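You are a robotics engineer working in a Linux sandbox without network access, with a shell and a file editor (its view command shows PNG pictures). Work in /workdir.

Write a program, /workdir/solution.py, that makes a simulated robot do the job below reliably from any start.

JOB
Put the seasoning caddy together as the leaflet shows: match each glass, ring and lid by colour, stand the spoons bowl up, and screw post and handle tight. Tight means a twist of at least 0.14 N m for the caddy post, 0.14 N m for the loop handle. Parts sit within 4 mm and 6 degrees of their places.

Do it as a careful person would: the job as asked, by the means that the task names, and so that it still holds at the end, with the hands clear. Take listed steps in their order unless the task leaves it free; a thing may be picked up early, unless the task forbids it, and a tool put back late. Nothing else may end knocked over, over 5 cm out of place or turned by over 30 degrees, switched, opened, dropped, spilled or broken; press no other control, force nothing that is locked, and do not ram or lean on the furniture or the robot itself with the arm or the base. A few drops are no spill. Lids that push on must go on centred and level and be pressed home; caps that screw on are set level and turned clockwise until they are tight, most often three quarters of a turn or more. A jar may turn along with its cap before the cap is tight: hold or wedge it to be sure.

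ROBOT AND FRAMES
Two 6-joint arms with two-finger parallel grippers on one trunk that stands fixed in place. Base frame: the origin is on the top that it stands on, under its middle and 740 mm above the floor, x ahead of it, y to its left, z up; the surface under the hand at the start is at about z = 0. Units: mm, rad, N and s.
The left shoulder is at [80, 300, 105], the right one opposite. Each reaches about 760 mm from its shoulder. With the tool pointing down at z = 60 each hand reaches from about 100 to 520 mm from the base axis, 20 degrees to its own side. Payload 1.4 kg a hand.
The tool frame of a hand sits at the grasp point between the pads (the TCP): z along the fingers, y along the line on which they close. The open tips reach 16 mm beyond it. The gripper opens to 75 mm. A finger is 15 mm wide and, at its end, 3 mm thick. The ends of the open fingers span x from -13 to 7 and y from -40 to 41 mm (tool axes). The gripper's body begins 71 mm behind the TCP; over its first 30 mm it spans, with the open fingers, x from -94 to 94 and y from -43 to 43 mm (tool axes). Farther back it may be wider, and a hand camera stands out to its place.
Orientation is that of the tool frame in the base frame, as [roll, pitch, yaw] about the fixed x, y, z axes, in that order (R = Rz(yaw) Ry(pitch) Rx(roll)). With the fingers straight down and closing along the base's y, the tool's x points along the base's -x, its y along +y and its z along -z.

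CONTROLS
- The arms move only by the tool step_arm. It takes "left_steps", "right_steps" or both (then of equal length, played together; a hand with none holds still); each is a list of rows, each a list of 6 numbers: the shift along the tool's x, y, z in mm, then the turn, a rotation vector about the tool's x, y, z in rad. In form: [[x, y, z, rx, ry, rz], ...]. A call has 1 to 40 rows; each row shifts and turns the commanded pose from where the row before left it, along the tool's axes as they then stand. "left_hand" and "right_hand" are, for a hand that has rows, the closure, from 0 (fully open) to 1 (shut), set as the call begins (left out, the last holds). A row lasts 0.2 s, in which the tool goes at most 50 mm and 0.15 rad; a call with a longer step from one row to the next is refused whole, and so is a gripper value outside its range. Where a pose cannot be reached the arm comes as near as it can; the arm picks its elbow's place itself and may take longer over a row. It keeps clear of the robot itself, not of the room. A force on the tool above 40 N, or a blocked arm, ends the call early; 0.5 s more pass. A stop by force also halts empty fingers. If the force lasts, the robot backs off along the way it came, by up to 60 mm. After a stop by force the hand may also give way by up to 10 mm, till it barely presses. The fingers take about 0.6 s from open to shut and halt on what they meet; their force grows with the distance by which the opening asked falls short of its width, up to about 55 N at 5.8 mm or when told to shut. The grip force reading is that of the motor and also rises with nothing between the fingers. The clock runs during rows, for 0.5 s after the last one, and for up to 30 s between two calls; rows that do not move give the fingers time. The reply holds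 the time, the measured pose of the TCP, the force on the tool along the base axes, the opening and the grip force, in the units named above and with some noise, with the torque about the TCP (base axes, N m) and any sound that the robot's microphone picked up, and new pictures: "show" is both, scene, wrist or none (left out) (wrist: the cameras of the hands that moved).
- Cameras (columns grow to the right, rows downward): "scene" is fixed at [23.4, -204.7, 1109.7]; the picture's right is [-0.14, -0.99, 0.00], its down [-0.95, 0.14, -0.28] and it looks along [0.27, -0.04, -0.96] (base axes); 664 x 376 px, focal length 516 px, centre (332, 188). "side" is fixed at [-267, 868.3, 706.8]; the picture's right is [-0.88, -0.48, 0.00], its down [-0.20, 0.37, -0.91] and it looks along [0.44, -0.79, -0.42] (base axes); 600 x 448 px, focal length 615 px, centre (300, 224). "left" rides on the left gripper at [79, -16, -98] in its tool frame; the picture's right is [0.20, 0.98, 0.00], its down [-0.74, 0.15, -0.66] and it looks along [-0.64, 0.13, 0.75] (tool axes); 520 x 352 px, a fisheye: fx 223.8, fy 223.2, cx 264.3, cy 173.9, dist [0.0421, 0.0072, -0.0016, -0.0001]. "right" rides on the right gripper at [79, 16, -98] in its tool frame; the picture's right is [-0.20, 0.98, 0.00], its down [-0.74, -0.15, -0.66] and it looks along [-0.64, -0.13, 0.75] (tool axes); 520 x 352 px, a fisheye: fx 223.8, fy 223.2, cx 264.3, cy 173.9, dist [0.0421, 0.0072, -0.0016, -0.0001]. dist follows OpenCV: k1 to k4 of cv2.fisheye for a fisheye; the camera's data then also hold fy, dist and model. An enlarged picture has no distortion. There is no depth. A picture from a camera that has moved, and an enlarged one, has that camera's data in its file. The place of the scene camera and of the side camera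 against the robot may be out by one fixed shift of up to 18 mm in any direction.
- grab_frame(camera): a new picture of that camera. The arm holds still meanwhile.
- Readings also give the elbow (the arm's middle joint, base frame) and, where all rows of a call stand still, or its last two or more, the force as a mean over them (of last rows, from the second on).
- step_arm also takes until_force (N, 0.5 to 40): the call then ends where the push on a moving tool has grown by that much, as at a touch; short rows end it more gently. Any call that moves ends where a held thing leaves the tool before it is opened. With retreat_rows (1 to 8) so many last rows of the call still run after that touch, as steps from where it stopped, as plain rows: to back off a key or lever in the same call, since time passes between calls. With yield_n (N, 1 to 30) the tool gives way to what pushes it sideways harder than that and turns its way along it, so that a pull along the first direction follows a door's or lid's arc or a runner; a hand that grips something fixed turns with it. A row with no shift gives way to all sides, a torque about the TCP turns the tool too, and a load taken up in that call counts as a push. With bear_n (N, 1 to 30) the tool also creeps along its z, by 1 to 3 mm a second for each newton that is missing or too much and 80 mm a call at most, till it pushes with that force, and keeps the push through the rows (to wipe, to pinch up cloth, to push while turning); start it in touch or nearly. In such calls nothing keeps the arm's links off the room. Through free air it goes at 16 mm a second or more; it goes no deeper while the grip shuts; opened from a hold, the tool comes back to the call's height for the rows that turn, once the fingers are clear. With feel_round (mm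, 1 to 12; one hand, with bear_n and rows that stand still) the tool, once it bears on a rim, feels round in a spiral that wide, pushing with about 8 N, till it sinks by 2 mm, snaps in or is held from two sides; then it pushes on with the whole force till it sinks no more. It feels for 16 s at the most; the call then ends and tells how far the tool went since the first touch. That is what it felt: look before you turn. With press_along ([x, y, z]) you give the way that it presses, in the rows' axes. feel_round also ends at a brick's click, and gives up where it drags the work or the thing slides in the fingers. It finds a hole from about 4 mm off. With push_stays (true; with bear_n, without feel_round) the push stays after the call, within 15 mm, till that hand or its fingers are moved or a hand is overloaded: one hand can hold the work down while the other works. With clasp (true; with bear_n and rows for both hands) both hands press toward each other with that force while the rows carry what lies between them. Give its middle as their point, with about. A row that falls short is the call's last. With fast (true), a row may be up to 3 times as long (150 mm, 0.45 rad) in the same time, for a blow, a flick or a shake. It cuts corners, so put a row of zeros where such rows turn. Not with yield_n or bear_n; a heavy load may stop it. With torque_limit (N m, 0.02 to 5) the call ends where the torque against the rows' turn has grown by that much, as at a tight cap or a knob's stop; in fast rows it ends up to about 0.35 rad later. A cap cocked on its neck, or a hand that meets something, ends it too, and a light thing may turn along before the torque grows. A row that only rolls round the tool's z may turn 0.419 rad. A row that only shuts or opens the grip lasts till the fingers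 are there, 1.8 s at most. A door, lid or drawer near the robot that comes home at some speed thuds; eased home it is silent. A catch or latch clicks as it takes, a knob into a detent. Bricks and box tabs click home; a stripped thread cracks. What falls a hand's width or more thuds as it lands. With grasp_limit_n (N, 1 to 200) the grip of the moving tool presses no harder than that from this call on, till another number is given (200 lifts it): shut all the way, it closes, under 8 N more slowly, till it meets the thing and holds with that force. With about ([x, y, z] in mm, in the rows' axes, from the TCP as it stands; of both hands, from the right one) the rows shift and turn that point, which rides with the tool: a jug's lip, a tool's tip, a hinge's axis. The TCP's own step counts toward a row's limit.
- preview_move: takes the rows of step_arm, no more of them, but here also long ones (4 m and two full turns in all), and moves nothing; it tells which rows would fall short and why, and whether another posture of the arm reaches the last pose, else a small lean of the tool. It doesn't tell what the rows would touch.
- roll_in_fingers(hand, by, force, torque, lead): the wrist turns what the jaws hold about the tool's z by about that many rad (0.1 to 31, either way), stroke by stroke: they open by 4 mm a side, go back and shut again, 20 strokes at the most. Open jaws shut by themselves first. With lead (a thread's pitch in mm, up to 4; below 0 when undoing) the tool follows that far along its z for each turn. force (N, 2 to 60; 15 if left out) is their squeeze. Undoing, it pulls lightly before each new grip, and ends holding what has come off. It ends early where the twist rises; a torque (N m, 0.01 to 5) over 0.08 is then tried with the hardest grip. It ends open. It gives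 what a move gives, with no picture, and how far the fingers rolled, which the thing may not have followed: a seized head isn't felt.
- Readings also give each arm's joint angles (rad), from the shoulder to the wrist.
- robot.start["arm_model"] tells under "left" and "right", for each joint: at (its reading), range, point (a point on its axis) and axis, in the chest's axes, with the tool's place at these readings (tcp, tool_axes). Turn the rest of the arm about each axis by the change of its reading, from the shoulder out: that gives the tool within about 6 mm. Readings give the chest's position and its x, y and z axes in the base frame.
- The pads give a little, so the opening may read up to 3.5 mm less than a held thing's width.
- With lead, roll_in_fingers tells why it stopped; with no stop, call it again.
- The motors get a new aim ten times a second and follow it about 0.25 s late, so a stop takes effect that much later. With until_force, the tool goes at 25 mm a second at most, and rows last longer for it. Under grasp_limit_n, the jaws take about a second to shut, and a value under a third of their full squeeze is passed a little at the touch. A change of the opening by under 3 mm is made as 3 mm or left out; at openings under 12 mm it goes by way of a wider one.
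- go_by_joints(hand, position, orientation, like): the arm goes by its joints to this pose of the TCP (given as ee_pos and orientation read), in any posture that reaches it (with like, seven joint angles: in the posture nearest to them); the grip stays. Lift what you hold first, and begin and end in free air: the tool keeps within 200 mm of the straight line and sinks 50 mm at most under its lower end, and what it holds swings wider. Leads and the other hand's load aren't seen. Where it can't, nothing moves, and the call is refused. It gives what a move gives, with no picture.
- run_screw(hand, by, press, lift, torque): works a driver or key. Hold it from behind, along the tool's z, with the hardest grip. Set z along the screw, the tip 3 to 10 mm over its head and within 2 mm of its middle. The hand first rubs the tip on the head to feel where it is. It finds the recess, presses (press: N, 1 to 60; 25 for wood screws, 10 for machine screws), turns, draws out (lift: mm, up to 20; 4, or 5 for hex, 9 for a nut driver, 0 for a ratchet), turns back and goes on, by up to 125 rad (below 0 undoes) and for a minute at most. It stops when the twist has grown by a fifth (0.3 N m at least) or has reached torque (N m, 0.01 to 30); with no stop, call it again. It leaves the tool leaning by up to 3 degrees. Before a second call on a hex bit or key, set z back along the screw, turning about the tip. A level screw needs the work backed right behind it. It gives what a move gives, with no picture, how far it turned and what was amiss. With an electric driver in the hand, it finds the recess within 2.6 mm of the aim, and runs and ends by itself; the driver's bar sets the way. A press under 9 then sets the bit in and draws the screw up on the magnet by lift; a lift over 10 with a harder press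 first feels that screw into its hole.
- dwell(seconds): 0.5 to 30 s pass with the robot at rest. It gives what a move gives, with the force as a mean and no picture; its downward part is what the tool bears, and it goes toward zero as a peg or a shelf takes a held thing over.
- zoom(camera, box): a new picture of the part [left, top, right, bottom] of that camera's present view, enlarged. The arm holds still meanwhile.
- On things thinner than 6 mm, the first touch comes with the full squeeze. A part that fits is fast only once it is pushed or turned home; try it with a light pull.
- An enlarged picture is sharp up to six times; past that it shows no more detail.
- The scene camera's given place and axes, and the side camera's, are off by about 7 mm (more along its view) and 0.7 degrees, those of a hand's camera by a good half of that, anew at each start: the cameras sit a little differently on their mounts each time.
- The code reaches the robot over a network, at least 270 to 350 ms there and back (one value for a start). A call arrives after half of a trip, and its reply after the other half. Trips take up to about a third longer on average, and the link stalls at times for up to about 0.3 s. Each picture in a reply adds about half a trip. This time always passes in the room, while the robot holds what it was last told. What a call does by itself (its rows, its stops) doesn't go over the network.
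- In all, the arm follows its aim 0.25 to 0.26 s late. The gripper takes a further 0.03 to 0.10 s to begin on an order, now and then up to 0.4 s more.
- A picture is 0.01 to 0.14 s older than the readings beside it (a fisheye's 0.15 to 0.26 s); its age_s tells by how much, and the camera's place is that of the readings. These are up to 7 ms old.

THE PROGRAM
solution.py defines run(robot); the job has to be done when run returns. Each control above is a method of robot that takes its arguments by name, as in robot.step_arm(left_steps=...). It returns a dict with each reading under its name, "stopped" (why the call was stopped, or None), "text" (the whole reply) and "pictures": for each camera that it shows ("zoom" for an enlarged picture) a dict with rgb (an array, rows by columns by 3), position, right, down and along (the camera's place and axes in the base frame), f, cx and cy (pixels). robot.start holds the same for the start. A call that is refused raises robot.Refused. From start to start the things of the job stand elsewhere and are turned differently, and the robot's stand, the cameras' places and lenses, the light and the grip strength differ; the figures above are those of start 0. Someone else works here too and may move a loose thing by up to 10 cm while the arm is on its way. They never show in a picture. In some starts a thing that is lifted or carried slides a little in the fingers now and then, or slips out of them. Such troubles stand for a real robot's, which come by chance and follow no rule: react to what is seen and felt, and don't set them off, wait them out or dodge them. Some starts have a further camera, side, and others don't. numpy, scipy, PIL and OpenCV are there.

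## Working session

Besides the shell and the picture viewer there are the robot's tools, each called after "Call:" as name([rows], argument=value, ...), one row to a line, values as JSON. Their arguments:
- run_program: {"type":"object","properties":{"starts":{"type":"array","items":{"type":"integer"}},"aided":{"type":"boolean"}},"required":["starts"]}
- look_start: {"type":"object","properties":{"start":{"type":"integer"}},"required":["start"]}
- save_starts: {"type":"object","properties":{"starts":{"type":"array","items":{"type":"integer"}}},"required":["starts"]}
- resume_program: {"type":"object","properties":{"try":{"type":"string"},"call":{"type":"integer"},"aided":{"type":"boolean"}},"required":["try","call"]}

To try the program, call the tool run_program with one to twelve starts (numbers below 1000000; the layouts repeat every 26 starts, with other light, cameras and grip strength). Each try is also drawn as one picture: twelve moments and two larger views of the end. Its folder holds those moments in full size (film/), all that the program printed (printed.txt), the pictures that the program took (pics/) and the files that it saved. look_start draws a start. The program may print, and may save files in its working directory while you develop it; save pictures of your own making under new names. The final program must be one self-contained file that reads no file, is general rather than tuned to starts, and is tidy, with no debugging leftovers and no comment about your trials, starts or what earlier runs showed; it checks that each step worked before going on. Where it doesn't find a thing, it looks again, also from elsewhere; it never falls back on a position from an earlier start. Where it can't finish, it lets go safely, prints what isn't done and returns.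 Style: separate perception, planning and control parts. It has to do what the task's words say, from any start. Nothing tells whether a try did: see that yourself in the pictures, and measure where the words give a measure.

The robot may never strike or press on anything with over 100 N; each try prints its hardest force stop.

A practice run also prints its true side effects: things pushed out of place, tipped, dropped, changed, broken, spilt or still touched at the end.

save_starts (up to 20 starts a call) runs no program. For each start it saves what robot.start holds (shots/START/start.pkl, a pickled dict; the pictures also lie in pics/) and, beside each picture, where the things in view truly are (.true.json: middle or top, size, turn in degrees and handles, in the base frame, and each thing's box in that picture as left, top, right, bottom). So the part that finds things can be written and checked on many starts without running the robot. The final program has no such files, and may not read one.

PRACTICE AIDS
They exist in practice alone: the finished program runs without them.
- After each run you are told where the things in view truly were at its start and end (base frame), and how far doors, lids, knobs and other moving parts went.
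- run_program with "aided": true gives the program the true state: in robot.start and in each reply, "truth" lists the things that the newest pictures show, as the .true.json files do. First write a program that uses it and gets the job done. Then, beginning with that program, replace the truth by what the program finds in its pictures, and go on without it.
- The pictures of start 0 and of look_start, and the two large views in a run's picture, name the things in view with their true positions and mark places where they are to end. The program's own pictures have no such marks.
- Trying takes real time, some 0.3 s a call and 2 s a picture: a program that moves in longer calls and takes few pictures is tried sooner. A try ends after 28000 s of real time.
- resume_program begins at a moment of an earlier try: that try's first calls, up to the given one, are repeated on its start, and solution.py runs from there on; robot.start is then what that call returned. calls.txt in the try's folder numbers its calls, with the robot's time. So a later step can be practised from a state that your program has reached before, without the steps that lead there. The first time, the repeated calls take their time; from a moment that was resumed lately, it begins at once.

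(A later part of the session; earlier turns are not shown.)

```bash
cd /workdir && sed -n 1,330p src/50_plan.py
```

```text
# ======================================================================================
# Planning: clearance, grasps and routes
# ======================================================================================

JOINT_MARGIN, TIPS_UPRIGHT, OVERTURNED = 2.5 * DEG, 68 * DEG, 120 * DEG


def column(*steps):
    """A stack of cylinders, each given by its radius and the height of its top."""
    bottoms = [0] + [top for _, top in steps]
    corners = [corner for (radius, top), bottom in zip(steps, bottoms)
               for corner in ((radius, bottom), (radius, top))]
    return Lathe([(*corner, HAND) for corner in [(0, 0), *corners, (0, bottoms[-1])]])


# The room that the robot keeps free round its trunk and round the base of each arm.
ROBOT_PARTS = [(Shape(column((58, 60), (35, 600))), np.eye(4))] + [
    (Shape(column((69, 118), (42, 220)), box(64, 224, 63, HAND)), shift(3) @ shift(*arm.base[:2]))
    for arm in KINEMATICS.values()]


def hand_spheres(opening):
    """Centres (tool axes) and radii of spheres that fill the fingers, palm, wrist and camera."""
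    spheres, table = [], np.array(FINGER[::-1], float)
    for z in (14.5, 10, 5, -1, -8, -16, -25, -34, -43, -52):
        near, far, thick, thin = (np.interp(z, table[:, 0], values) for values in table.T[1:])
        for share in np.linspace(0, 1, 2 + int((near - far) / 11)):
            radius = (thick + share * (thin - thick)) / 2
            x = near - radius + share * (far - near + 2 * radius)
            spheres += [(x, side * (opening / 2 + radius), z, radius) for side in (-1, 1)]
    spheres += [(x, y, -79, 12) for x in np.linspace(-83, -3, 6) for y in np.linspace(-32, 32, 5)]
    spheres += [(x, y, -62, 9) for x in np.linspace(-84, -2, 6)
                for y in np.linspace(-1, 1, 4) * max(opening / 2 + 16, 23)]
    spheres += [(-44, 0, z, 36) for z in (-105, -135, -165)] + [(-82, 0, -98, 20)]
    spheres += [(x, 0, -112, 14) for x in (5, 25, 45, 62)] + [(85, y, -105, 21) for y in (-16, 16)]
    spheres = np.array(spheres, float)
    return spheres[:, :3], spheres[:, 3]


def gaps(centres, radii, obstacles, enough=40.0):
    """For each row of spheres, the least gap to the obstacles, up to enough."""
    gap = np.full(centres.shape[:-1], enough)
    radii = np.broadcast_to(radii, gap.shape)
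    for shape, pose in obstacles:
        near = norm(centres - apply(pose, shape.centre)) < shape.radius + radii + enough
        if near.any():
            distance = shape.distance(apply(inverse(pose), centres[near])) - radii[near]
            gap[near] = np.minimum(gap[near], distance)
    return gap.min(axis=-1)


def heading_of(tool):
    return np.arctan2(-tool[..., 0, 1], tool[..., 1, 1])


def tilt_of(tool):
    return np.arctan2(-tool[..., 2, 0], -tool[..., 2, 2])


def grip_pose(place, heading, tilt):
    """Tool pose that has the finger ends at a place."""
    return shift(*place) @ attitude(heading, tilt) @ shift(*-GRIP_POINT)


@dataclass
class Grip:
    """A way to take a part: at which of its points, how wide it is there, and, unless it is
    round, along which direction of its own the hand heads. Only in a square grip does the
    part's axis lie along the pads. lift keeps the fingertips off the table, and barred is a range
    of tilts against the axis at which the fingers would shut on a wider piece of the part."""
    point: tuple
    width: float
    along: tuple = None
    penalty: float = 0.0
    square: bool = True
    lift: float = 0.0
    barred: tuple = (0.0, 0.0)

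    @property
    def pick_opening(self):
        return min(75.0, self.width + 22)

    @property
    def release_opening(self):
        return min(75.0, self.width + 9)

    def place(self, pose):
        """Where the finger ends go for a part at this pose."""
        return apply(pose, self.point) + [0, 0, self.lift]

    def overhang(self, part, pose):
        """How far a part at this pose stands up between the fingers."""
        return apply(pose, part.shape.points)[:, 2].max() - self.place(pose)[2]

    def headings(self, pose):
        """The two headings that suit a part at this pose, or None if all do."""
        if self.along is None:
            return None
        return bearing_of(pose[:3, :3] @ self.along) + np.array([0, math.pi])


@dataclass
class Seat:
    """Where a part belongs: its place on a base (None: the table), how deep it goes in, its play
    there, what to look at to find the place, and how closely the part has to be lined up with it.
    It is pushed home with a force or let go for the last of the way, the drop."""
    base: Thing
    place: tuple
    depth: float
    play: np.ndarray
    landmarks: tuple
    tolerance: float = 0.9
    push: float = 5.0
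    drop: float = 0.0
    threaded: bool = False
    attitude: np.ndarray = None

    @property
    def position(self):
        return np.array(self.place, float) if self.base is None else apply(self.base.pose, self.place)

    def pose(self, spin=0.0, height=0.0):
        """The part's pose on the seat, turned and raised; without an attitude it is upright."""
        rest = np.eye(4) if self.attitude is None else self.attitude
        return shift(*self.position + [0, 0, height]) @ turn("z", spin) @ rest

    @property
    def rights_part(self):
        """Whether a part is let go here at a slant from which it tips upright."""
        return is_lying(self.pose()) and slant_of(self.pose()) < TIPS_UPRIGHT + 1e-3

    @property
    def outcome(self):
        """The pose in which a part comes to rest here."""
        return shift(*self.position) if self.rights_part else self.pose()

    def holds(self, part):
        """Whether the part has been seen to sit here; on a thread it may yet stand proud."""
        offset = part.pose[:3, 3] - self.position
        return (part.sure and part.parent is self.base and norm(offset[:2]) < 3.5
                and -4.0 < offset[2] < 2.5 + THREAD_START * self.threaded
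                and slant_of(part.pose) < 5.5 * DEG)

    def spin_cost(self, spin):
        return 8 * wrap(spin)**2 * (self.attitude is not None)

    def lifts(self):
        """Heights over the seat through which the hand has to bring the part straight down."""
        return np.linspace(self.drop, max(self.depth + 10, self.drop + 30), 4)


@dataclass
class Pick:
    """How one hand is to take a part."""
    hand: str
    grip: Grip
    heading: float
    tilt: float
    cost: float = 0.0


@dataclass
class Swing:
    """The range of headings through which a hand can turn a part, clockwise from first to last,
    and how it can come down on the part and rise from it."""
    tilt: float
    first: float
    last: float
    entry: Pick


@dataclass
class Step:
    """One part to fit: where it goes, how hard it is gripped, and how, standing or lying.
    tried holds the picks so far, and offers counts the tries at the seat since the last pick."""
    part: Thing
    seat: Seat
    squeeze: float
    standing: list
    lying: list = None
    tried: list = field(default_factory=list)
    offers: int = 0
    done: bool = False

    def grips(self, pose):
        return self.lying if self.lying and is_lying(pose) else self.standing


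OWN_X, OWN_Y, OWN_Z = np.eye(3)
GLASS_GRIPS = (
    [Grip((0, 0, 58), 54)],
    [Grip((0, 0, height), 53.5, OWN_Z, abs(height - 46) / 8) for height in (46, 58, 34, 22)])
LID_GRIPS = ([Grip((0, 0, 22), 19)], [Grip((0, 0, 8.5), 57, OWN_Z, lift=-3.0)])
POST_GRIPS = (
    [Grip((0, 0, 32), 22), Grip((0, 0, 44), 22, penalty=3.0)],
    [Grip((0, 0, height), 22, OWN_Z, abs(height - 32) / 5) for height in (32, 42, 22, 12)]
    + [Grip((0, 0, 32), POST_TOP, OWN_X, 3.0, square=False)])
HANDLE_GRIPS = (
    [Grip((0, 0, 41), 58, OWN_Y), Grip((0, 0, 41), 9, OWN_X, 1.0)],
    [Grip((0, 0, LOOP_CENTRE), 58, OWN_Z, lift=1.5)]
    + [Grip(apply(shift(z=LOOP_CENTRE) @ wire, 24.4 * OWN_Z), 9.5, wire[:3, 0], square=False, lift=1.5)
       for wire in turn("y", np.arange(-2, 3) * 45 * DEG)])
SPOON_GRIPS = (
    [Grip((0, 0, 65), 8.7, turn("z", askew * DEG)[:3, 0], (askew / 25)**2)
     for askew in (0, -18, 18, -34, 34)],
    [Grip((0, 0, height), 8.7, OWN_Z, (52 - height) / 8, lift=4.7, barred=(-20 * DEG, 52 * DEG))
     for height in (52, 36, 20)])


def leaflet_steps(world):
    """The steps in the leaflet's order. Of like parts, those go first that have to go farthest
    from the arm beside them, so that the hand need not reach over the others."""
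    foot, frame, post = world.foot, world.frame, world.post
    caddy = (frame, foot)

    def nearness(part, place):
        base = KINEMATICS["right" if part.pose[1, 3] < 0 else "left"].base[:2]
        return -norm(foot.pose[:2, 3] + frame.pose[:2, :2] @ place - base)

    def in_turn(parts):
        return sorted(RINGS, key=lambda colour: nearness(parts[colour], RINGS[colour]))

    seat = Seat(foot, (0, 0, FOOT_TOP), STUD_TOP - FOOT_TOP, spread(0.2, 0, 0, 2 * DEG), (foot,),
                attitude=turn("z", yaw_of(frame.pose)))
    yield Step(frame, seat, 45, [Grip((0, 0, 43.5), 27)])

    seat = Seat(foot, (0, 0, FOOT_TOP + HUB_TOP), 12, spread(0.2, 0.6, 0.3 * DEG, 0), caddy,
                threaded=True)
    yield Step(post, seat, 45, *POST_GRIPS)

    for colour in in_turn(world.glasses):
        seat = Seat(frame, (*RINGS[colour], 0), RING_TOP, spread(0.6, 0), caddy, tolerance=1.2)
        yield Step(world.glasses[colour], seat, 35, *GLASS_GRIPS)

    for colour in in_turn(world.lids):
        glass = world.glasses[colour]
        seat = Seat(glass, (0, 0, GLASS_TOP - PLUG_DEPTH), PLUG_DEPTH, spread(0.3, 0.6, 0.6 * DEG, 0),
                    (*caddy, glass), push=10)
        yield Step(world.lids[colour], seat, 30, *LID_GRIPS)

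    seat = Seat(post, (0, 0, POST_SHOULDER), 12, spread(0.2, 0.6, 0.6 * DEG, 3 * DEG), (*caddy, post),
                threaded=True)
    yield Step(world.handle, seat, 45, *HANDLE_GRIPS)

    for spoon, tube in zip(sorted(world.spoons, key=lambda spoon: -norm(spoon.pose[:2, 3])),
                           sorted(TUBES, key=lambda tube: nearness(world.rack, tube))):
        seat = Seat(frame, (*tube, TUBE_FLOOR), TUBE_TOP - TUBE_FLOOR,
                    spread(0.4, 0.4, 1.2 * DEG, 8 * DEG), (*world.lids.values(), *caddy), drop=20)
        yield Step(spoon, seat, 25, *SPOON_GRIPS)


class Planner:
    """Judges tool poses by reach and clearance in the world as it is estimated."""

    TILT_STEP = 5 * DEG
    TILTS = np.arange(-11, 19) * TILT_STEP
    SPINS = np.arange(-36, 36) * 5 * DEG
    RADII = ((0, 800), (0, 420), (0, 330), (230, 800), (0, 240))

    def __init__(self, world):
        self.world = world

    def obstacles(self, *without):
        """All that stands about, apart from things in a hand."""
        return [(thing.shape, thing.pose) for thing in self.world.things
                if thing.found and thing not in without and thing.chain()[-1].parent is None]

    def joints(self, hand, poses):
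        """Joint angles as the arm would read them."""
        return KINEMATICS[hand].joints(poses) - self.world.tools[hand].errors[:6]

    def reach(self, hand, poses):
        return KINEMATICS[hand].margin(self.joints(hand, poses))

    def within_limits(self, hand, poses):
        """The poses, with the wrist swung out and drawn in as far as the limits demand."""
        kinematics = KINEMATICS[hand]
        joints = kinematics.limited(kinematics.tool(self.joints(hand, poses)), 0.8 * JOINT_MARGIN)
        return kinematics.tool(joints + self.world.tools[hand].errors[:6])

    def clearance(self, hand, poses, opening, obstacles, load=None):
        """Least gap of hand, forearm and load (a thing in the hand) at each of the tool poses.
        The robot keeps clear of itself by its readings, so that gap is reckoned from these too."""
        kinematics = KINEMATICS[hand]
        centres, radii = hand_spheres(opening)
        may_touch_table = 10.0 * (centres[:, 2] > 0)
        if load is not None:
            centres = np.vstack([centres, apply(load.local, load.shape.points[::2])])
        radii = np.r_[radii, np.full(len(centres) - len(radii), 2.0), [42] * 5]

        def spheres(joints):
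            links = kinematics.links(joints)
            elbow, wrist, knuckle = (links[k][..., :3, 3] for k in (2, 3, 4))
            arm = [wrist + share * (elbow - wrist) for share in (0, 0.2, 0.4)]
            arm += [(knuckle + wrist) / 2, knuckle + 45 * links[3][..., :3, 0]]
            return np.concatenate([apply(links[-1], centres), np.stack(arm, axis=-2)], axis=-2)

        true, read = spheres(kinematics.joints(poses)), spheres(self.joints(hand, poses))
        table = true[..., 2] - radii + np.pad(may_touch_table, (0, len(radii) - len(may_touch_table)))
        own = np.minimum(gaps(read, radii, ROBOT_PARTS, 22.0), gaps(true, radii, ROBOT_PARTS, 16.0) + 6)
        return np.min([table.min(axis=-1), gaps(true, radii, obstacles), 2 * own - 2], axis=0)

    def costs(self, hand, poses, opening, lifts, obstacles, own=(), lenient=False):
        """Cost of each tool pose, from which the hand has to rise by the lifts and should be able
        to rise farther. own are the obstacles that the open fingers may pass closely."""
        margin, grace = (0.3 * JOINT_MARGIN, 2.0) if lenient else (JOINT_MARGIN, 0.0)
        raised = shift(z=np.reshape(lifts, (-1,) + (1,) * (poses.ndim - 2))) @ poses
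        reach = self.reach(hand, raised).min(axis=0)
        usable, gap = reach > margin, np.full(reach.shape, np.inf)
        for level in raised:
            if usable.any():
                here = self.clearance(hand, level[usable], opening, obstacles) + grace
                gap[usable] = np.minimum(here, gap[usable])
                usable &= gap > 1.0
        if own and usable.any():
            centres, radii = hand_spheres(opening + 30)
            gap[usable] = np.minimum(gap[usable], gaps(apply(poses[usable], centres), radii, own) + 4)
        roll, tilt = self.joints(hand, poses)[..., 5], tilt_of(poses)
        cramped = np.maximum(margin - self.reach(hand, shift(z=45) @ raised[-1]), 0)
        cost = (30 / np.maximum(gap, 0.1) + 8 * DEG / np.maximum(reach, 1e-3) + 12 * cramped
                + 0.5 * roll**2 + 4 * (tilt - 15 * DEG)**2 + 40 * np.maximum(tilt - 50 * DEG, 0)**2)
        return np.where(usable & (gap > 1.0), cost, np.inf)

    def headings(self, hand, place):
        return KINEMATICS[hand].bearing(place) + np.arange(-11, 12) * 10 * DEG

    def stances(self, hand, place, headings, *details):
        """Cost of each tilt (rows) and heading (columns) for having the finger ends at a place."""
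```

```bash
cd /workdir && sed -n 331,600p src/50_plan.py
```

```text
        return self.costs(hand, grip_pose(place, headings[None], self.TILTS[:, None]), *details)

    # ---- picking and placing ----------------------------------------------------------

    def pick(self, step, pose, seat, tried=(), lenient=False):
        """The best way to take a part at this pose so that the same hand can bring it to a seat,
        or None. Ways that were tried before are shunned."""
        part, goal, best = step.part, seat.pose(), None
        obstacles, righting = self.obstacles(part), slant_of(pose) - slant_of(goal)
        grips = [grip for grip in step.grips(pose) if grip.square or abs(righting) < 30 * DEG]
        for hand, grip in itertools.product(HANDS, grips):
            source, target = grip.place(pose), grip.place(goal)
            headings, ends = grip.headings(pose), self.headings(hand, target)
            headings = self.headings(hand, source) if headings is None else headings
            lifts = np.linspace(0, min(grip.overhang(part, pose) + 12, 40), 3)
            own = [(part.shape, pose)] if grip.square else []
            taking = self.stances(hand, source, headings, grip.pick_opening, lifts, obstacles, own, lenient)
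            if not np.isfinite(taking).any():
                continue
            placing = self.stances(hand, target, ends, grip.release_opening, seat.lifts(), obstacles)
            for row, index in np.argwhere(np.isfinite(taking)):
                heading, tilt = headings[index], self.TILTS[row]
                leaning = math.cos(heading - bearing_of(pose[:3, 2]))
                later = row + round(leaning * righting / self.TILT_STEP)
                if not 0 <= later < len(self.TILTS) or (
                        grip.barred[0] < tilt + leaning * slant_of(pose) < grip.barred[1]):
                    continue
                spins = ends - heading - yaw_of(goal) + yaw_of(pose)
                cost = taking[row, index] + (placing[later] + seat.spin_cost(spins)).min() + grip.penalty
                cost += sum(5 * math.exp(-(wrap(heading - old.heading)**2 + (tilt - old.tilt)**2) / 0.2)
                            for old in tried if old.hand == hand)
                if cost < (np.inf if best is None else best.cost):
                    best = Pick(hand, grip, heading, tilt, cost)
        return best

    def onward_cost(self, step, spot):
        """Cost of bringing a part on from a spot on the table; an overturned one has to be righted first."""
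        overturned = slant_of(spot.outcome) > OVERTURNED
        goal = replace(spot, attitude=turn("z", yaw_of(spot.outcome)) @ step.part.slanted(TIPS_UPRIGHT))
        pick = self.pick(step, spot.outcome, goal if overturned else step.seat)
        return np.inf if pick is None else pick.cost - 3 * (not overturned)

    def plan(self, step):
        """How to take a part, and where to bring it: to its seat or, if that is too awkward, to a
        spot on the table from which it can go on. None if there is no way."""
        part, best, least = step.part, None, np.inf
        for lenient in (False, True):
            for seat in itertools.chain([step.seat], self.table_seats(part)):
                pick = self.pick(step, part.pose, seat, step.tried, lenient)
                cost = np.inf if pick is None else pick.cost
                if seat is not step.seat and cost < least:
                    cost += self.onward_cost(step, seat)
                if cost < least:
                    best, least = (pick, seat), cost
                if least < (15 if is_lying(part.pose) else 60):
                    break
            if best:
                break
        return best

    def spin(self, hand, load, grip, seat):
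        """The best turn about the vertical at which the hand can bring its load to a seat, or None."""
        costs = self.costs(hand, seat.pose(self.SPINS) @ inverse(load.local), grip.release_opening,
                           seat.lifts(), self.obstacles(), lenient=True) + seat.spin_cost(self.SPINS)
        while np.isfinite(costs.min()):
            spin = self.SPINS[costs.argmin()]
            hover = self.hover(hand, load, seat, spin)
            if self._best_path(hand, self.world.tools[hand].pose, hover, load) is not None:
                return spin
            costs[np.abs(wrap(self.SPINS - spin)) < 30 * DEG] = np.inf
        return None

    def table_seats(self, part):
        """Some free spots on the table, the handiest first, each with the ways in which a part
        can be set down there. An overturned part is turned just so far that it tips upright. A spoon
        hardly stands by itself, so it is stood there only to free the hand."""
        spots = grid((190, 390), np.clip(self.world.table_span(), -360, 361), 40.0) + [0, 0, 20]
        room = gaps(spots[:, None], part.shape.radius, self.obstacles(part) + ROBOT_PARTS, 70.0)
        out = np.min([norm(spots[:, :2] - arm.base[:2]) for arm in KINEMATICS.values()], axis=0)
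        worth = room - 0.2 * np.abs(out - 270) - 0.05 * norm(spots - part.pose[:3, 3])
        worth[room < 20] = -np.inf
        attitudes = [] if part.shape is SPOON and not part.held else [None]
        if part.lying and is_lying(part.pose):
            for slant in (TIPS_UPRIGHT, part.lying) if part.lying > OVERTURNED else (part.lying,):
                attitudes += list(turn("z", np.arange(4) * math.pi / 2) @ part.slanted(slant))
        for _ in range(6):
            spot = spots[worth.argmax()] * [1, 1, 0]
            for rest in attitudes if np.isfinite(worth.max()) else ():
                yield Seat(None, tuple(spot), 0.0, ON_TABLE, (), tolerance=5.0, attitude=rest)
            worth[norm(spots[:, :2] - spot[:2]) < 110] = -np.inf

    def swing(self, part, grips, nearby):
        """The best way to turn a seated part; a hand that is nearby is preferred."""
        obstacles, best, best_worth = self.obstacles(part), None, -np.inf
        loose = Grip(grips[0].point, max(grip.width for grip in grips))
        place, is_round = loose.place(part.pose), grips[0].along is None
        for hand in HANDS:
            headings = self.headings(hand, place)
            entries = self.stances(hand, place, headings, loose.pick_opening, (0, 20, 45, 65), obstacles)
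            row, index = np.unravel_index(entries.argmin(), entries.shape)
            entry = Pick(hand, loose, headings[index], self.TILTS[row], entries.min())
            turning = self.stances(hand, place, headings, loose.pick_opening, (-6, 6), obstacles)
            for tilt, usable in zip(self.TILTS, np.isfinite(turning + entry.cost)):
                run = np.flatnonzero(usable)
                for run in np.split(run, np.flatnonzero(np.diff(run) > 1) + 1) if usable[index] else ():
                    sweep = headings[run[-1]] - headings[run[0]]
                    used = min(sweep if is_round else (sweep + 1e-6) // (math.pi / 2) * math.pi / 2, math.pi)
                    worth = used + 0.3 * (sweep - used) - 1.5 * (abs(tilt) + tilt**2) + 0.25 * (hand in nearby)
                    if index in run and used > 40 * DEG and worth > best_worth:
                        middle = (headings[run[-1]] + headings[run[0]]) / 2
                        best, best_worth = Swing(tilt, middle + used / 2, middle - used / 2, entry), worth
        if best is None:
            raise Trouble(f"no hand can turn the {part.name}")
        return best

    # ---- routes -----------------------------------------------------------------------

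    @staticmethod
    def _sweep(hand, start, end, height, radius, veer):
        """Poses that rise from start, swing round the arm's base at a height, keeping within a
        range of radii, and come down to end; and how far along the way each of them is.
        With veer, the path runs that far to the side between its ends."""
        kinematics, corners = KINEMATICS[hand], []
        for pose in (start, end):
            bearing = kinematics.bearing(pose[:3, 3])
            corners.append([bearing, norm(pose[:2, 3] - kinematics.base[:2]), pose[2, 3],
                            bearing + wrap(heading_of(pose) - bearing)])
        (bearing_a, out_a, z_a, heading_a), (bearing_b, out_b, z_b, heading_b) = corners
        high_a, high_b = max(z_a, height), max(z_b, height)
        stops = np.array([(0, out_a, z_a, 0), (0, out_a, min(high_a, z_a + 30), 0),
                          (0, np.clip(out_a, *radius), high_a, veer), (1, np.clip(out_b, *radius), high_b, veer),
                          (1, out_b, min(high_b, z_b + 30), 0), (1, out_b, z_b, 0)])
        swing = abs(bearing_b - bearing_a) * max(out_a, out_b) + 200 * abs(heading_b - heading_a)
        tilting = step_between(start, turn("z", heading_a - heading_b) @ end) * [0, 0, 0, 1, 1, 1]
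        length = np.r_[0, np.cumsum(norm(np.diff(stops, axis=0) * [swing + 200 * norm(tilting), 1, 1, 1]))]
        along = np.unique(np.r_[np.linspace(0, length[-1], 2 + int(length[-1] / 15)), length])
        share, out, z, aside = (np.interp(along, length, values) for values in stops.T)
        bearing = bearing_a + share * (bearing_b - bearing_a) + aside / out
        poses = turn("z", share * (heading_b - heading_a)) @ start @ twist(np.outer(share, tilting))
        poses[:, :3, 3] = np.c_[kinematics.base[0] + out * np.cos(bearing),
                                kinematics.base[1] + out * np.sin(bearing), z]
        return poses, along

    def _best_path(self, hand, start, end, load):
        """The lowest path that keeps well clear and does not tip a filled load, or None."""
        obstacles, opening = self.obstacles(), self.world.openings[hand]
        at_start, at_end = self.clearance(hand, np.array([start, end]), opening, obstacles, load)
        least_reach = min(1 * DEG, self.reach(hand, np.array([start, end])).min() - 0.1 * DEG)
        best, best_lack, lowest = None, 45.0, min(start[2, 3], end[2, 3])
        heights = np.arange(lowest, max(320, lowest + 1), 20)
        for veer, height, radius in itertools.product((0, -70, 70, -140, 140), heights, self.RADII):
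            lack = 0.02 * (height - lowest) + 5.0 * bool(veer) + 0.01 * abs(veer)
            if lack >= best_lack:
                continue
            poses, along = self._sweep(hand, start, end, height, radius, veer)
            poses[1:-1] = self.within_limits(hand, poses[1:-1])
            if load in self.world.glasses.values() and not is_lying(load.pose):
                tipping = math.acos(min((poses @ load.local)[:, 2, 2].min(), 1))
                lack += max(tipping / DEG - 12, 0) if tipping < 28 * DEG else np.inf
            if lack >= best_lack or self.reach(hand, poses).min() < least_reach:
                continue
            gap = self.clearance(hand, poses, opening, obstacles, load)
            wanted, needed = (np.minimum(at_start + slope * along, at_end + slope * (along[-1] - along))
                              .clip(max=most) for slope, most in ((0.3, 26), (0.05, 8)))
            lack += max(0.0, (wanted - 1 - gap).max())
            if lack < best_lack and (gap > needed - 3).all():
                best, best_lack = poses, lack
        return best

    def route(self, hand, start, end, load=None):
        path = self._best_path(hand, start, end, load)
        if path is None:
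            raise Trouble(f"no clear way for the {hand} arm")
        return path

    def clearest(self, hand, poses, opening, load=None):
        """The first of these poses that leaves ample room, or else the roomiest."""
        poses = self.within_limits(hand, poses)
        gap = self.clearance(hand, poses, opening, self.obstacles(), load)
        gap[self.reach(hand, poses) < 1 * DEG] = -np.inf
        return poses[(np.minimum(gap, 22) - 0.3 * np.arange(len(gap))).argmax()]

    def lookout(self, hand, pose, opening, distance):
        """A clear pose drawn back from this one, from which the camera sees the same place."""
        shares = np.array([0.7, 0.5, 0.3, 0.0, 0.0])
        lifts = distance * np.array([0.5, 0.65, 0.8, 1.0, 0.4])
        return self.clearest(hand, shift(z=lifts) @ pose @ shift(z=-distance * shares), opening)

    def hover(self, hand, load, seat, spin):
        """A clear pose for the load a little over its seat, out from the middle of the caddy."""
        outward = (seat.position - self.world.foot.pose[:3, 3]) * [1, 1, 0]
        outward = outward / max(norm(outward), 40.0)
        offsets = [out * outward + [0, 0, seat.depth + up] for up in (24, 40, 60) for out in (0, 9, 18)]
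        poses = shift(*np.transpose(offsets)) @ seat.pose(spin) @ inverse(load.local)
        return self.clearest(hand, poses, self.world.openings[hand], load)

    def display(self, hand, load, seat, spin):
        """A clear pose for the load above the caddy in which the hand's camera sees its lower end
        against a plain background, or at least not against wood."""
        outward = unit((seat.position - self.world.foot.pose[:3, 3]) * [1, 1, 0])
        offsets = [out * outward + [0, 0, up] for up in (110, 135) for out in (0, 40, 80, 120)]
        poses = self.within_limits(hand, shift(*np.transpose(offsets)) @ seat.pose(spin) @ inverse(load.local))
        camera, clutter = self.world.cameras[hand].local, []
        rays = apply(inverse(camera) @ load.local, grid((-16, 17), (-16, 17), 8.0))
        for to_camera in inverse(poses @ camera):
            behind = set(cast_rays([(shape, to_camera @ place) for shape, place in self.obstacles()], rays)[1])
            clutter.append(bool(behind - {TABLE, WHITE}) + (WOOD in behind))
        return self.clearest(hand, poses[np.argsort(clutter, kind="stable")], self.world.openings[hand], load)

    def rise(self, hand, pose, load):
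        """A path straight up until hand and load are in the clear."""
        poses = self.within_limits(hand, shift(z=np.arange(0, 111, 10)) @ pose)
        gap = self.clearance(hand, poses, self.world.openings[hand], self.obstacles(), load)
        least = 3 if load is None else 0
        return poses[:least + 1 + np.minimum(gap[least:], 20).argmax()]

    def aside(self, hand, pose, load):
        """A pose at this height, as far round from the caddy as the table goes."""
        kinematics = KINEMATICS[hand]
        base, out = kinematics.base, norm(pose[:2, 3] - kinematics.base[:2])
        across = np.clip(base[1] - 0.65 * kinematics.sign * out, *self.world.table_span()) - base[1]
        swing = wrap(math.asin(np.clip(across / out, -0.65, 0.65)) - kinematics.bearing(pose[:3, 3]))
        pose = shift(*base) @ turn("z", swing) @ shift(*-base) @ pose
        return self.clearest(hand, shift(z=np.arange(0, 100, 20)) @ pose, self.world.openings[hand], load)

    def overviews(self, hand):
        """Clear tool poses from which the hand's camera sees the whole caddy, from two sides."""
        place = self.world.foot.pose[:3, 3]
        for side in (-1, 1):
            heading = KINEMATICS[hand].bearing(place) + side * 35 * DEG
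            poses = shift(*place) @ turn("z", heading) @ shift(-130, 0, np.arange(190, 280, 20))
            yield self.clearest(hand, poses @ attitude(0.0, 20 * DEG), 75.0)

    def outlook(self, part, eyes, nearby):
        """A hand and a clear tool pose from which its camera has a part in full view, from another
        side than from those eyes; or None. A hand that is nearby is preferred."""
        tilts, options = np.arange(-30, 61, 15)[:, None] * DEG, []
        for hand, distance in itertools.product(HANDS, (110, 150, 200)):
            poses = attitude(self.headings(hand, part.middle)[None, 1::2], tilts)
            poses = (shift(*part.middle) @ poses @ shift(z=-distance)).reshape(-1, 4, 4)
            costs = self.costs(hand, poses, 75.0, (0,), self.obstacles()) + distance / 25 - 4 * (hand in nearby)
            options += [(cost, hand, pose) for cost, pose in zip(costs, poses) if np.isfinite(cost)]
        for _, hand, pose in sorted(options, key=lambda option: option[0]):
            camera = pose @ self.world.cameras[hand].local
            sight, to_camera = unit(camera[:3, 3] - part.middle), inverse(camera)
            if all(sight @ unit(eye - part.middle) < math.cos(35 * DEG) for eye in eyes):
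                scene = [(shape, to_camera @ place) for shape, place in self.obstacles(part)]
                depth = cast_rays(scene, apply(to_camera @ part.pose, part.shape.points))[0]
                if np.mean(depth < 0.98) < 0.25:
                    return hand, pose
        return None

    @staticmethod
    def parking(hand):
        side = -KINEMATICS[hand].sign
        return shift(60, 600 * side, 230) @ attitude(side * math.pi / 2, 25 * DEG)

    def viewpoints(self, hand):
        """Tool poses from which the hand's camera overlooks its part of the table."""
        base, side = KINEMATICS[hand].base, -KINEMATICS[hand].sign
        bearings = side * np.array([35, -45, 0]) * DEG
        places = shift(base[0] + 270 * np.cos(bearings), base[1] + 270 * np.sin(bearings), 220)
        return self.within_limits(hand, places @ attitude(bearings - side * math.pi / 2, -20 * DEG))
```

```bash
cd /workdir && cat src/70_job.py
```

```text
# ======================================================================================
# The job
# ======================================================================================

HARDEST_GRIP, STEADYING_FORCE, TIGHT_TWIST, MOST_TURNS, ATTEMPTS = 60.0, 15.0, 0.22, 7, 12


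class Job:
    def __init__(self, robot):
        self.world = World(robot)
        self.planner = Planner(self.world)
        self.arms = {hand: Arm(robot, self.world, hand) for hand in HANDS}
        self.parked, self.steps = set(), []

    @property
    def active(self):
        return [hand for hand in HANDS if hand not in self.parked]

    # ---- getting about and finding things ---------------------------------------------

    def clear_view(self):
        """Lifts both hands from where they start and swings them out of the scene camera's view."""
        for hand, arm in self.arms.items():
            raised = self.planner.within_limits(hand, shift(z=30) @ arm.pose)
            high = shift(*raised[:2, 3], 230) @ attitude(heading_of(raised), 25 * DEG)
            arm.follow([raised, *self.planner.route(hand, self.planner.within_limits(hand, high),
                                                    self.planner.parking(hand))])
            self.world.calibrate_camera(hand)
            self.parked.add(hand)

    def park(self, arm):
        if arm.hand not in self.parked:
            arm.settle(self.planner.route(arm.hand, arm.pose, self.planner.parking(arm.hand)), 10.0, 180, rows=4)
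            self.parked.add(arm.hand)

    def travel(self, arm, pose, opening=None):
        for other in self.arms.values():
            if other is not arm:
                self.park(other)
        self.parked.discard(arm.hand)
        arm.follow(self.planner.route(arm.hand, arm.pose, pose, arm.load), 180 if arm.load is None else 100)
        if opening is not None and abs(opening - arm.opening) > 3:
            arm.open(opening)

    def look_around(self, wanted):
        """Goes on searching while any of these things is missing: with an arm moved, which may
        have hidden it from the scene camera, and with the camera of that hand."""
        eye = self.world.cameras["scene"].pose[:3, 3]
        hands = sorted(HANDS, key=lambda hand: norm(eye - KINEMATICS[hand].base))
        for index, hand in itertools.product(range(3), hands):
            for camera in ("scene", hand):
                if all(thing.sure for thing in wanted):
                    return
                if camera == "scene":
                    self.travel(self.arms[hand], self.planner.viewpoints(hand)[index], 75.0)
                self.world.survey(camera)

    def examine(self, part):
        """Takes close looks at a part from different sides; tells whether it is there."""
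        eyes, seen = [], False
        while len(eyes) < 3 + seen and (outlook := self.planner.outlook(part, eyes, self.active)):
            hand, pose = outlook
            self.travel(self.arms[hand], pose, 75.0)
            eyes.append(self.world.cameras[hand].pose[:3, 3])
            if seen and self.world.look(hand, *part.chain()[::-1])[-1]:
                break
            seen = self.world.identify(hand, part) or seen
        return seen

    def locate(self, part):
        """Makes sure where a part is that has gone astray."""
        if not self.examine(part):
            self.world.rule_out(part)
            for arm in self.arms.values():
                self.park(arm)
            self.world.survey()
            self.look_around([part])
            if not (part.sure and self.examine(part)):
                self.doubt(part)

    @staticmethod
    def doubt(thing):
        thing.sure = False
        raise Trouble(f"the {thing.name} is not seen where it should be")

    # ---- taking a part ----------------------------------------------------------------

    def gripping(self, part, pick, lift=0.0):
        """Tool pose for taking a part as it is now estimated, raised by a lift."""
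        headings = pick.grip.headings(part.pose)
        heading = pick.heading + (0 if headings is None else wrap(headings[0] - pick.heading, math.pi))
        pose = shift(z=lift) @ grip_pose(pick.grip.place(part.pose), heading, pick.tilt)
        return self.planner.within_limits(pick.hand, pose)

    def sight(self, arm, part):
        """Looks at a part and at what it stands on."""
        if not self.world.look(arm.hand, *part.chain()[::-1])[-1]:
            self.doubt(part)

    def overlook(self, part, pick):
        """Looks at a part from a little way off."""
        arm, opening = self.arms[pick.hand], pick.grip.pick_opening
        over = self.gripping(part, pick, pick.grip.overhang(part, part.pose))
        self.travel(arm, self.planner.lookout(arm.hand, over, opening, 80), opening)
        self.sight(arm, part)

    def approach(self, part, pick):
        """Brings the open fingers down round a part, looking twice on the way."""
        self.overlook(part, pick)
        arm, top = self.arms[pick.hand], pick.grip.overhang(part, part.pose)
        arm.settle(self.planner.route(arm.hand, arm.pose, self.gripping(part, pick, top + 12)), 2.0, 100)
        self.sight(arm, part)
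        if norm(arm.pose[:2, 3] - self.gripping(part, pick)[:2, 3]) > 4:
            arm.follow([self.gripping(part, pick, top + 8)], 40)
        flat = pick.grip.place(part.pose)[2] < apply(part.pose, part.shape.points)[:, 2].min() + 15
        arm.lower(self.gripping(part, pick, -3.0 * flat))
        if flat:
            arm.bear_down(self.gripping(part, pick, -3.0), 3.0)

    def shut(self, arm, part, grip, squeeze):
        width = arm.close(squeeze)
        if not -4.5 < width - grip.width < 3:
            part.sure = False
            raise Trouble(f"the fingers shut to {width:.0f} mm on the {part.name}")

    def take(self, step, pick):
        part, arm = step.part, self.arms[pick.hand]
        step.tried.append(pick)
        self.approach(part, pick)
        self.shut(arm, part, pick.grip, step.squeeze)
        lift = max(80.0 if part.shape is SPOON else 45.0, (step.seat.depth + 10) * (part.parent is step.seat.base))
        self.world.gripped(arm.hand, part, pick.grip)
        arm.load, arm.grip, arm.bearing, step.offers = part, pick.grip, 0.0, 0
        arm.follow(self.planner.within_limits(arm.hand, shift(z=np.linspace(0, lift, 5)[1:]) @ arm.pose), 50)
        self.world.look(arm.hand, part)
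        return arm

    # ---- setting a part down ----------------------------------------------------------

    @staticmethod
    def holding(arm, seat, spin, height):
        """Tool pose that holds the load this far over its seat."""
        return seat.pose(spin, height) @ inverse(arm.load.local)

    def inspect(self, arm, seat, part):
        """Looks at a part and its seat, and gives its height over the seat. A held part may be hidden."""
        *landmarks, seen = self.world.look(arm.hand, *seat.landmarks, part)
        if False in landmarks and True not in landmarks:
            self.doubt(seat.base.chain()[-1])
        if not seen and not part.held:
            self.doubt(part)
        return part.pose[2, 3] - seat.pose()[2, 3]

    def line_up(self, arm, seat, spin):
        self.travel(arm, self.planner.hover(arm.hand, arm.load, seat, spin))
        self.inspect(arm, seat, arm.load)
        for _ in range(4):
            if self.planner.reach(arm.hand, self.holding(arm, seat, spin, seat.depth + 5)) < 0:
                raise Trouble(f"the {arm.load.name} cannot be held upright over its place")
            arm.settle([self.holding(arm, seat, spin, seat.depth + 5)], seat.tolerance)
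            self.inspect(arm, seat, arm.load)
            goal, pose = seat.pose(spin), arm.load.pose
            if norm((pose - goal)[:2, 3]) < 1.3 * seat.tolerance and slant_of(inverse(goal) @ pose) < 2.5 * DEG:
                return

    def insert(self, arm, seat, spin):
        """Brings the load down into its seat, feeling round for the way in where it stops short."""
        home = THREAD_START * seat.threaded
        self.line_up(arm, seat, spin)
        for more, radius in ((0, 0), (2, 2.5), (5, 4.5)):
            if radius:
                arm.wiggle(self.holding(arm, seat, spin, height - 3), radius, 3.0)
            arm.press(self.holding(arm, seat, spin, home), seat.push + more)
            height = self.inspect(arm, seat, arm.load)
            if height < home + 2.5 or seat.base is None and more:
                return
        raise Trouble(f"the {arm.load.name} stops {height - home:.0f} mm short of its place")

    def feed(self, arm, seat, spin):
        """Lowers a dangling load part way into its seat, after a look at how it hangs. Where it meets
        the rim it is offered again, then nearer or farther out, the direction that the camera judges worst."""
        part = arm.load
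        for offset in (0, 0, -2.5, 2.5, -5, 5):
            self.travel(arm, self.planner.display(arm.hand, part, seat, spin))
            self.world.look(arm.hand, part)
            ahead = turn("z", heading_of(self.holding(arm, seat, spin, 0)) - yaw_of(seat.base.pose))[:3, 0]
            aim = replace(seat, place=tuple(seat.place + offset * ahead))
            self.line_up(arm, aim, spin)
            arm.follow([self.holding(arm, aim, spin, seat.drop - 3)], 25, until_force=5, may_stop=True)
            if self.inspect(arm, seat, part) < seat.drop + 7:
                return
            arm.follow(self.planner.rise(arm.hand, arm.pose, part), 60)
        raise Trouble(f"the {part.name} does not go into its place")

    def withdraw(self, arm, part, grip):
        """Lifts the open fingers clear of a part."""
        lifts = np.linspace(5, grip.overhang(part, part.pose) + 25, 5)
        arm.follow(self.planner.within_limits(arm.hand, shift(z=lifts) @ arm.pose), 60)

    def release(self, arm, seat):
        part = arm.load
        arm.relax()
        arm.open(arm.grip.release_opening)
        arm.load = None
        self.world.let_go(arm.hand, part, seat)
        self.withdraw(arm, part, arm.grip)
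        self.inspect(arm, seat, part)

    def set_down(self, arm, seats):
        """Puts the load on the first of these seats to which the hand can bring it."""
        for seat in seats:
            spin = self.planner.spin(arm.hand, arm.load, arm.grip, seat)
            if spin is not None:
                (self.feed if seat.drop else self.insert)(arm, seat, spin)
                return self.release(arm, seat)
        raise Trouble(f"there is no place for the {arm.load.name}")

    def bring(self, step):
        """Brings a part to its seat or to a better place on the table. That is also where it goes
        to be gripped anew if it does not get into its seat."""
        part, seat = step.part, step.seat
        arm = next((arm for arm in self.arms.values() if arm.load is part), None)
        if arm is None:
            if not (plan := self.planner.plan(step)):
                self.world.rule_out(part)
                raise Trouble(f"no hand can take the {part.name} where it seems to be")
            pick, seat = plan
            arm = self.take(step, pick)
        step.offers += 1
        first = [seat] if step.offers < 3 else []
        self.set_down(arm, itertools.chain(first, self.planner.table_seats(part), [step.seat]))

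    # ---- screwing ---------------------------------------------------------------------

    @staticmethod
    def regrip(step, swing):
        """The grip and heading that leave the most room for turning."""
        def heading(grip):
            suited = grip.headings(step.part.pose)
            return swing.first + (0 if suited is None else 0.1 - (swing.first + 0.1 - suited[0]) % math.pi)

        grip = max(step.standing, key=heading)
        return grip, heading(grip)

    @staticmethod
    def round_about(part, grip, start, end):
        """Tool poses about a part's axis from one (heading, tilt) to another."""
        headings, tilts = np.linspace(start, end, 2 + int(norm(np.subtract(end, start)) / (5 * DEG))).T
        return grip_pose(grip.place(part.pose), headings, tilts)

    def stroke(self, step, swing, stance, speed):
        """Goes back round a part with open fingers, grips it and turns it clockwise. Gives the
        angle turned, the stance at the end, and whether the twist stopped it."""
        part, arm, (grip, heading) = step.part, self.arms[swing.entry.hand], self.regrip(step, swing)
        arm.settle(self.round_about(part, grip, stance, (heading, swing.tilt)), 3.0, 400,
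                   tries=1, rows=4, fast=True)
        self.shut(arm, part, grip, HARDEST_GRIP)
        before = heading_of(arm.pose)
        path = self.round_about(part, grip, (heading, swing.tilt), (swing.last, swing.tilt))
        weight = 9.81 * sum(thing.mass for thing in self.world.things if self.world.foot in thing.chain())
        arm.bear_down(path[0], max(3.0, STEADYING_FORCE - weight))
        stopped = arm.follow(path, speed, torque_limit=TIGHT_TWIST, may_stop=True, steady=True)
        turned = 1 - wrap(heading_of(arm.pose) - before + 1)
        arm.relax()
        arm.open(swing.entry.grip.pick_opening)
        self.world.screwed(part, turned)
        return turned, (heading - turned, swing.tilt), stopped

    def screw(self, step):
        """Turns a seated part until the twist has twice stopped the hand, with the part right down."""
        part, swing = step.part, self.planner.swing(step.part, step.standing, self.active)
        arm, grip = self.arms[swing.entry.hand], swing.entry.grip
        entry, stance = (swing.entry.heading, swing.entry.tilt), (swing.entry.heading, swing.tilt)
        self.approach(part, swing.entry)
        arm.follow(self.round_about(part, grip, entry, stance))
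        snug, tight, total = False, False, 0.0
        while not tight and total < MOST_TURNS * 2 * math.pi:
            turned, stance, stopped = self.stroke(step, swing, stance, 100 if snug else 210)
            down = self.inspect(arm, step.seat, part) < 1.5
            snug, tight = stopped and down, stopped and down and snug and turned < 30 * DEG
            total += max(turned, 1.0)
        back = (swing.entry.heading, swing.tilt)
        arm.follow([*self.round_about(part, grip, stance, back), *self.round_about(part, grip, back, entry)], 200)
        self.withdraw(arm, part, grip)
        if not tight:
            raise Trouble(f"the {part.name} does not get tight")

    # ---- the whole job ----------------------------------------------------------------

    def back_off(self, arm, seat):
        """Takes the hand up from whatever it was doing; it keeps a load that it still has."""
        if arm.load is not None and not arm.still_holds():
            self.world.lose(arm.hand, arm.load, seat)
            arm.load = None
        arm.relax()
        if arm.load is None:
            arm.open(min(75.0, arm.opening + 16))
        rise = self.planner.rise(arm.hand, arm.pose, arm.load)
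        arm.follow(rise, 60)

    def recover(self, step):
        """After trouble: gets the hands clear and finds out anew where things are."""
        for arm in map(self.arms.get, self.active):
            self.back_off(arm, step.seat)
            if arm.load is None:
                self.park(arm)
            elif self.world.missing():
                self.travel(arm, self.planner.aside(arm.hand, arm.pose, arm.load))
            else:
                return
        astray = not step.part.sure
        self.world.survey()
        if astray and step.part.dropped or not step.part.sure:
            self.locate(step.part)

    def defer_fallen(self, step):
        """A spoon that has fallen over waits for the last tube, which is the easiest to get at."""
        for other in self.steps:
            if (other.part.shape is step.part.shape is SPOON and is_lying(step.part.pose) and not step.part.held
                    and not other.done and not is_lying(other.part.pose)):
                step.part, other.part, step.tried = other.part, step.part, []

    def perform(self, step):
        """Fits one part, starting over after each trouble."""
        troubled = not step.part.sure
        for _ in range(ATTEMPTS):
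            try:
                if troubled:
                    self.recover(step)
                troubled = False
                self.defer_fallen(step)
                if not step.seat.holds(step.part):
                    self.bring(step)
                if step.seat.holds(step.part):
                    if step.seat.threaded:
                        self.screw(step)
                    self.world.secured(step.part)
                    step.done = True
                    return
            except Trouble as trouble:
                print(f"Trouble: {trouble}.")
                troubled = True
        raise Trouble(f"the {step.part.name} could not be fitted")

    def begin(self):
        self.clear_view()
        self.world.survey()
        needed = [thing for thing in self.world.things if thing is not self.world.leaflet]
        self.look_around(needed)
        for thing in needed:
            if not thing.found:
                raise Trouble(f"the {thing.name} is not found")
        self.steps = list(leaflet_steps(self.world))

    def review(self):
        """Looks the caddy over. A part on which nothing rests and which is not seen in its place
        counts as not done."""
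        world = self.world
        unseen = [step for step in self.steps if all(thing.parent is not step.part for thing in world.things)]
        for hand in sorted(HANDS, key=self.parked.__contains__):
            for pose in self.planner.overviews(hand):
                if unseen:
                    self.travel(self.arms[hand], pose, 75.0)
                    seen = world.look(hand, world.foot, world.frame, *(step.part for step in unseen))[2:]
                    unseen = [step for step, there in zip(unseen, seen)
                              if not (there and step.seat.holds(step.part))]
        for step in unseen:
            step.done = step.part.sure = False

    def assemble(self):
        self.begin()
        for step in self.steps:
            self.perform(step)
        self.review()
        for step in self.steps:
            if not step.done:
                self.perform(step)

    def stand_down(self, arm):
        """Puts down whatever a hand still holds and takes the hand away."""
        for _ in range(3):
            try:
                if arm.hand not in self.parked:
                    self.back_off(arm, None)
                    if arm.load is not None:
                        self.set_down(arm, self.planner.table_seats(arm.load))
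                    self.park(arm)
            except Trouble as trouble:
                print(f"Trouble: {trouble}.")


def run(robot):
    job = Job(robot)
    try:
        job.assemble()
    except Trouble as trouble:
        print(f"Giving up: {trouble}.")
    for arm in job.arms.values():
        job.stand_down(arm)
    undone = [step.part.name for step in job.steps if not step.done] if job.steps else ["everything"]
    print(f"Not done: {', '.join(undone)}." if undone else "The caddy is assembled.")
```

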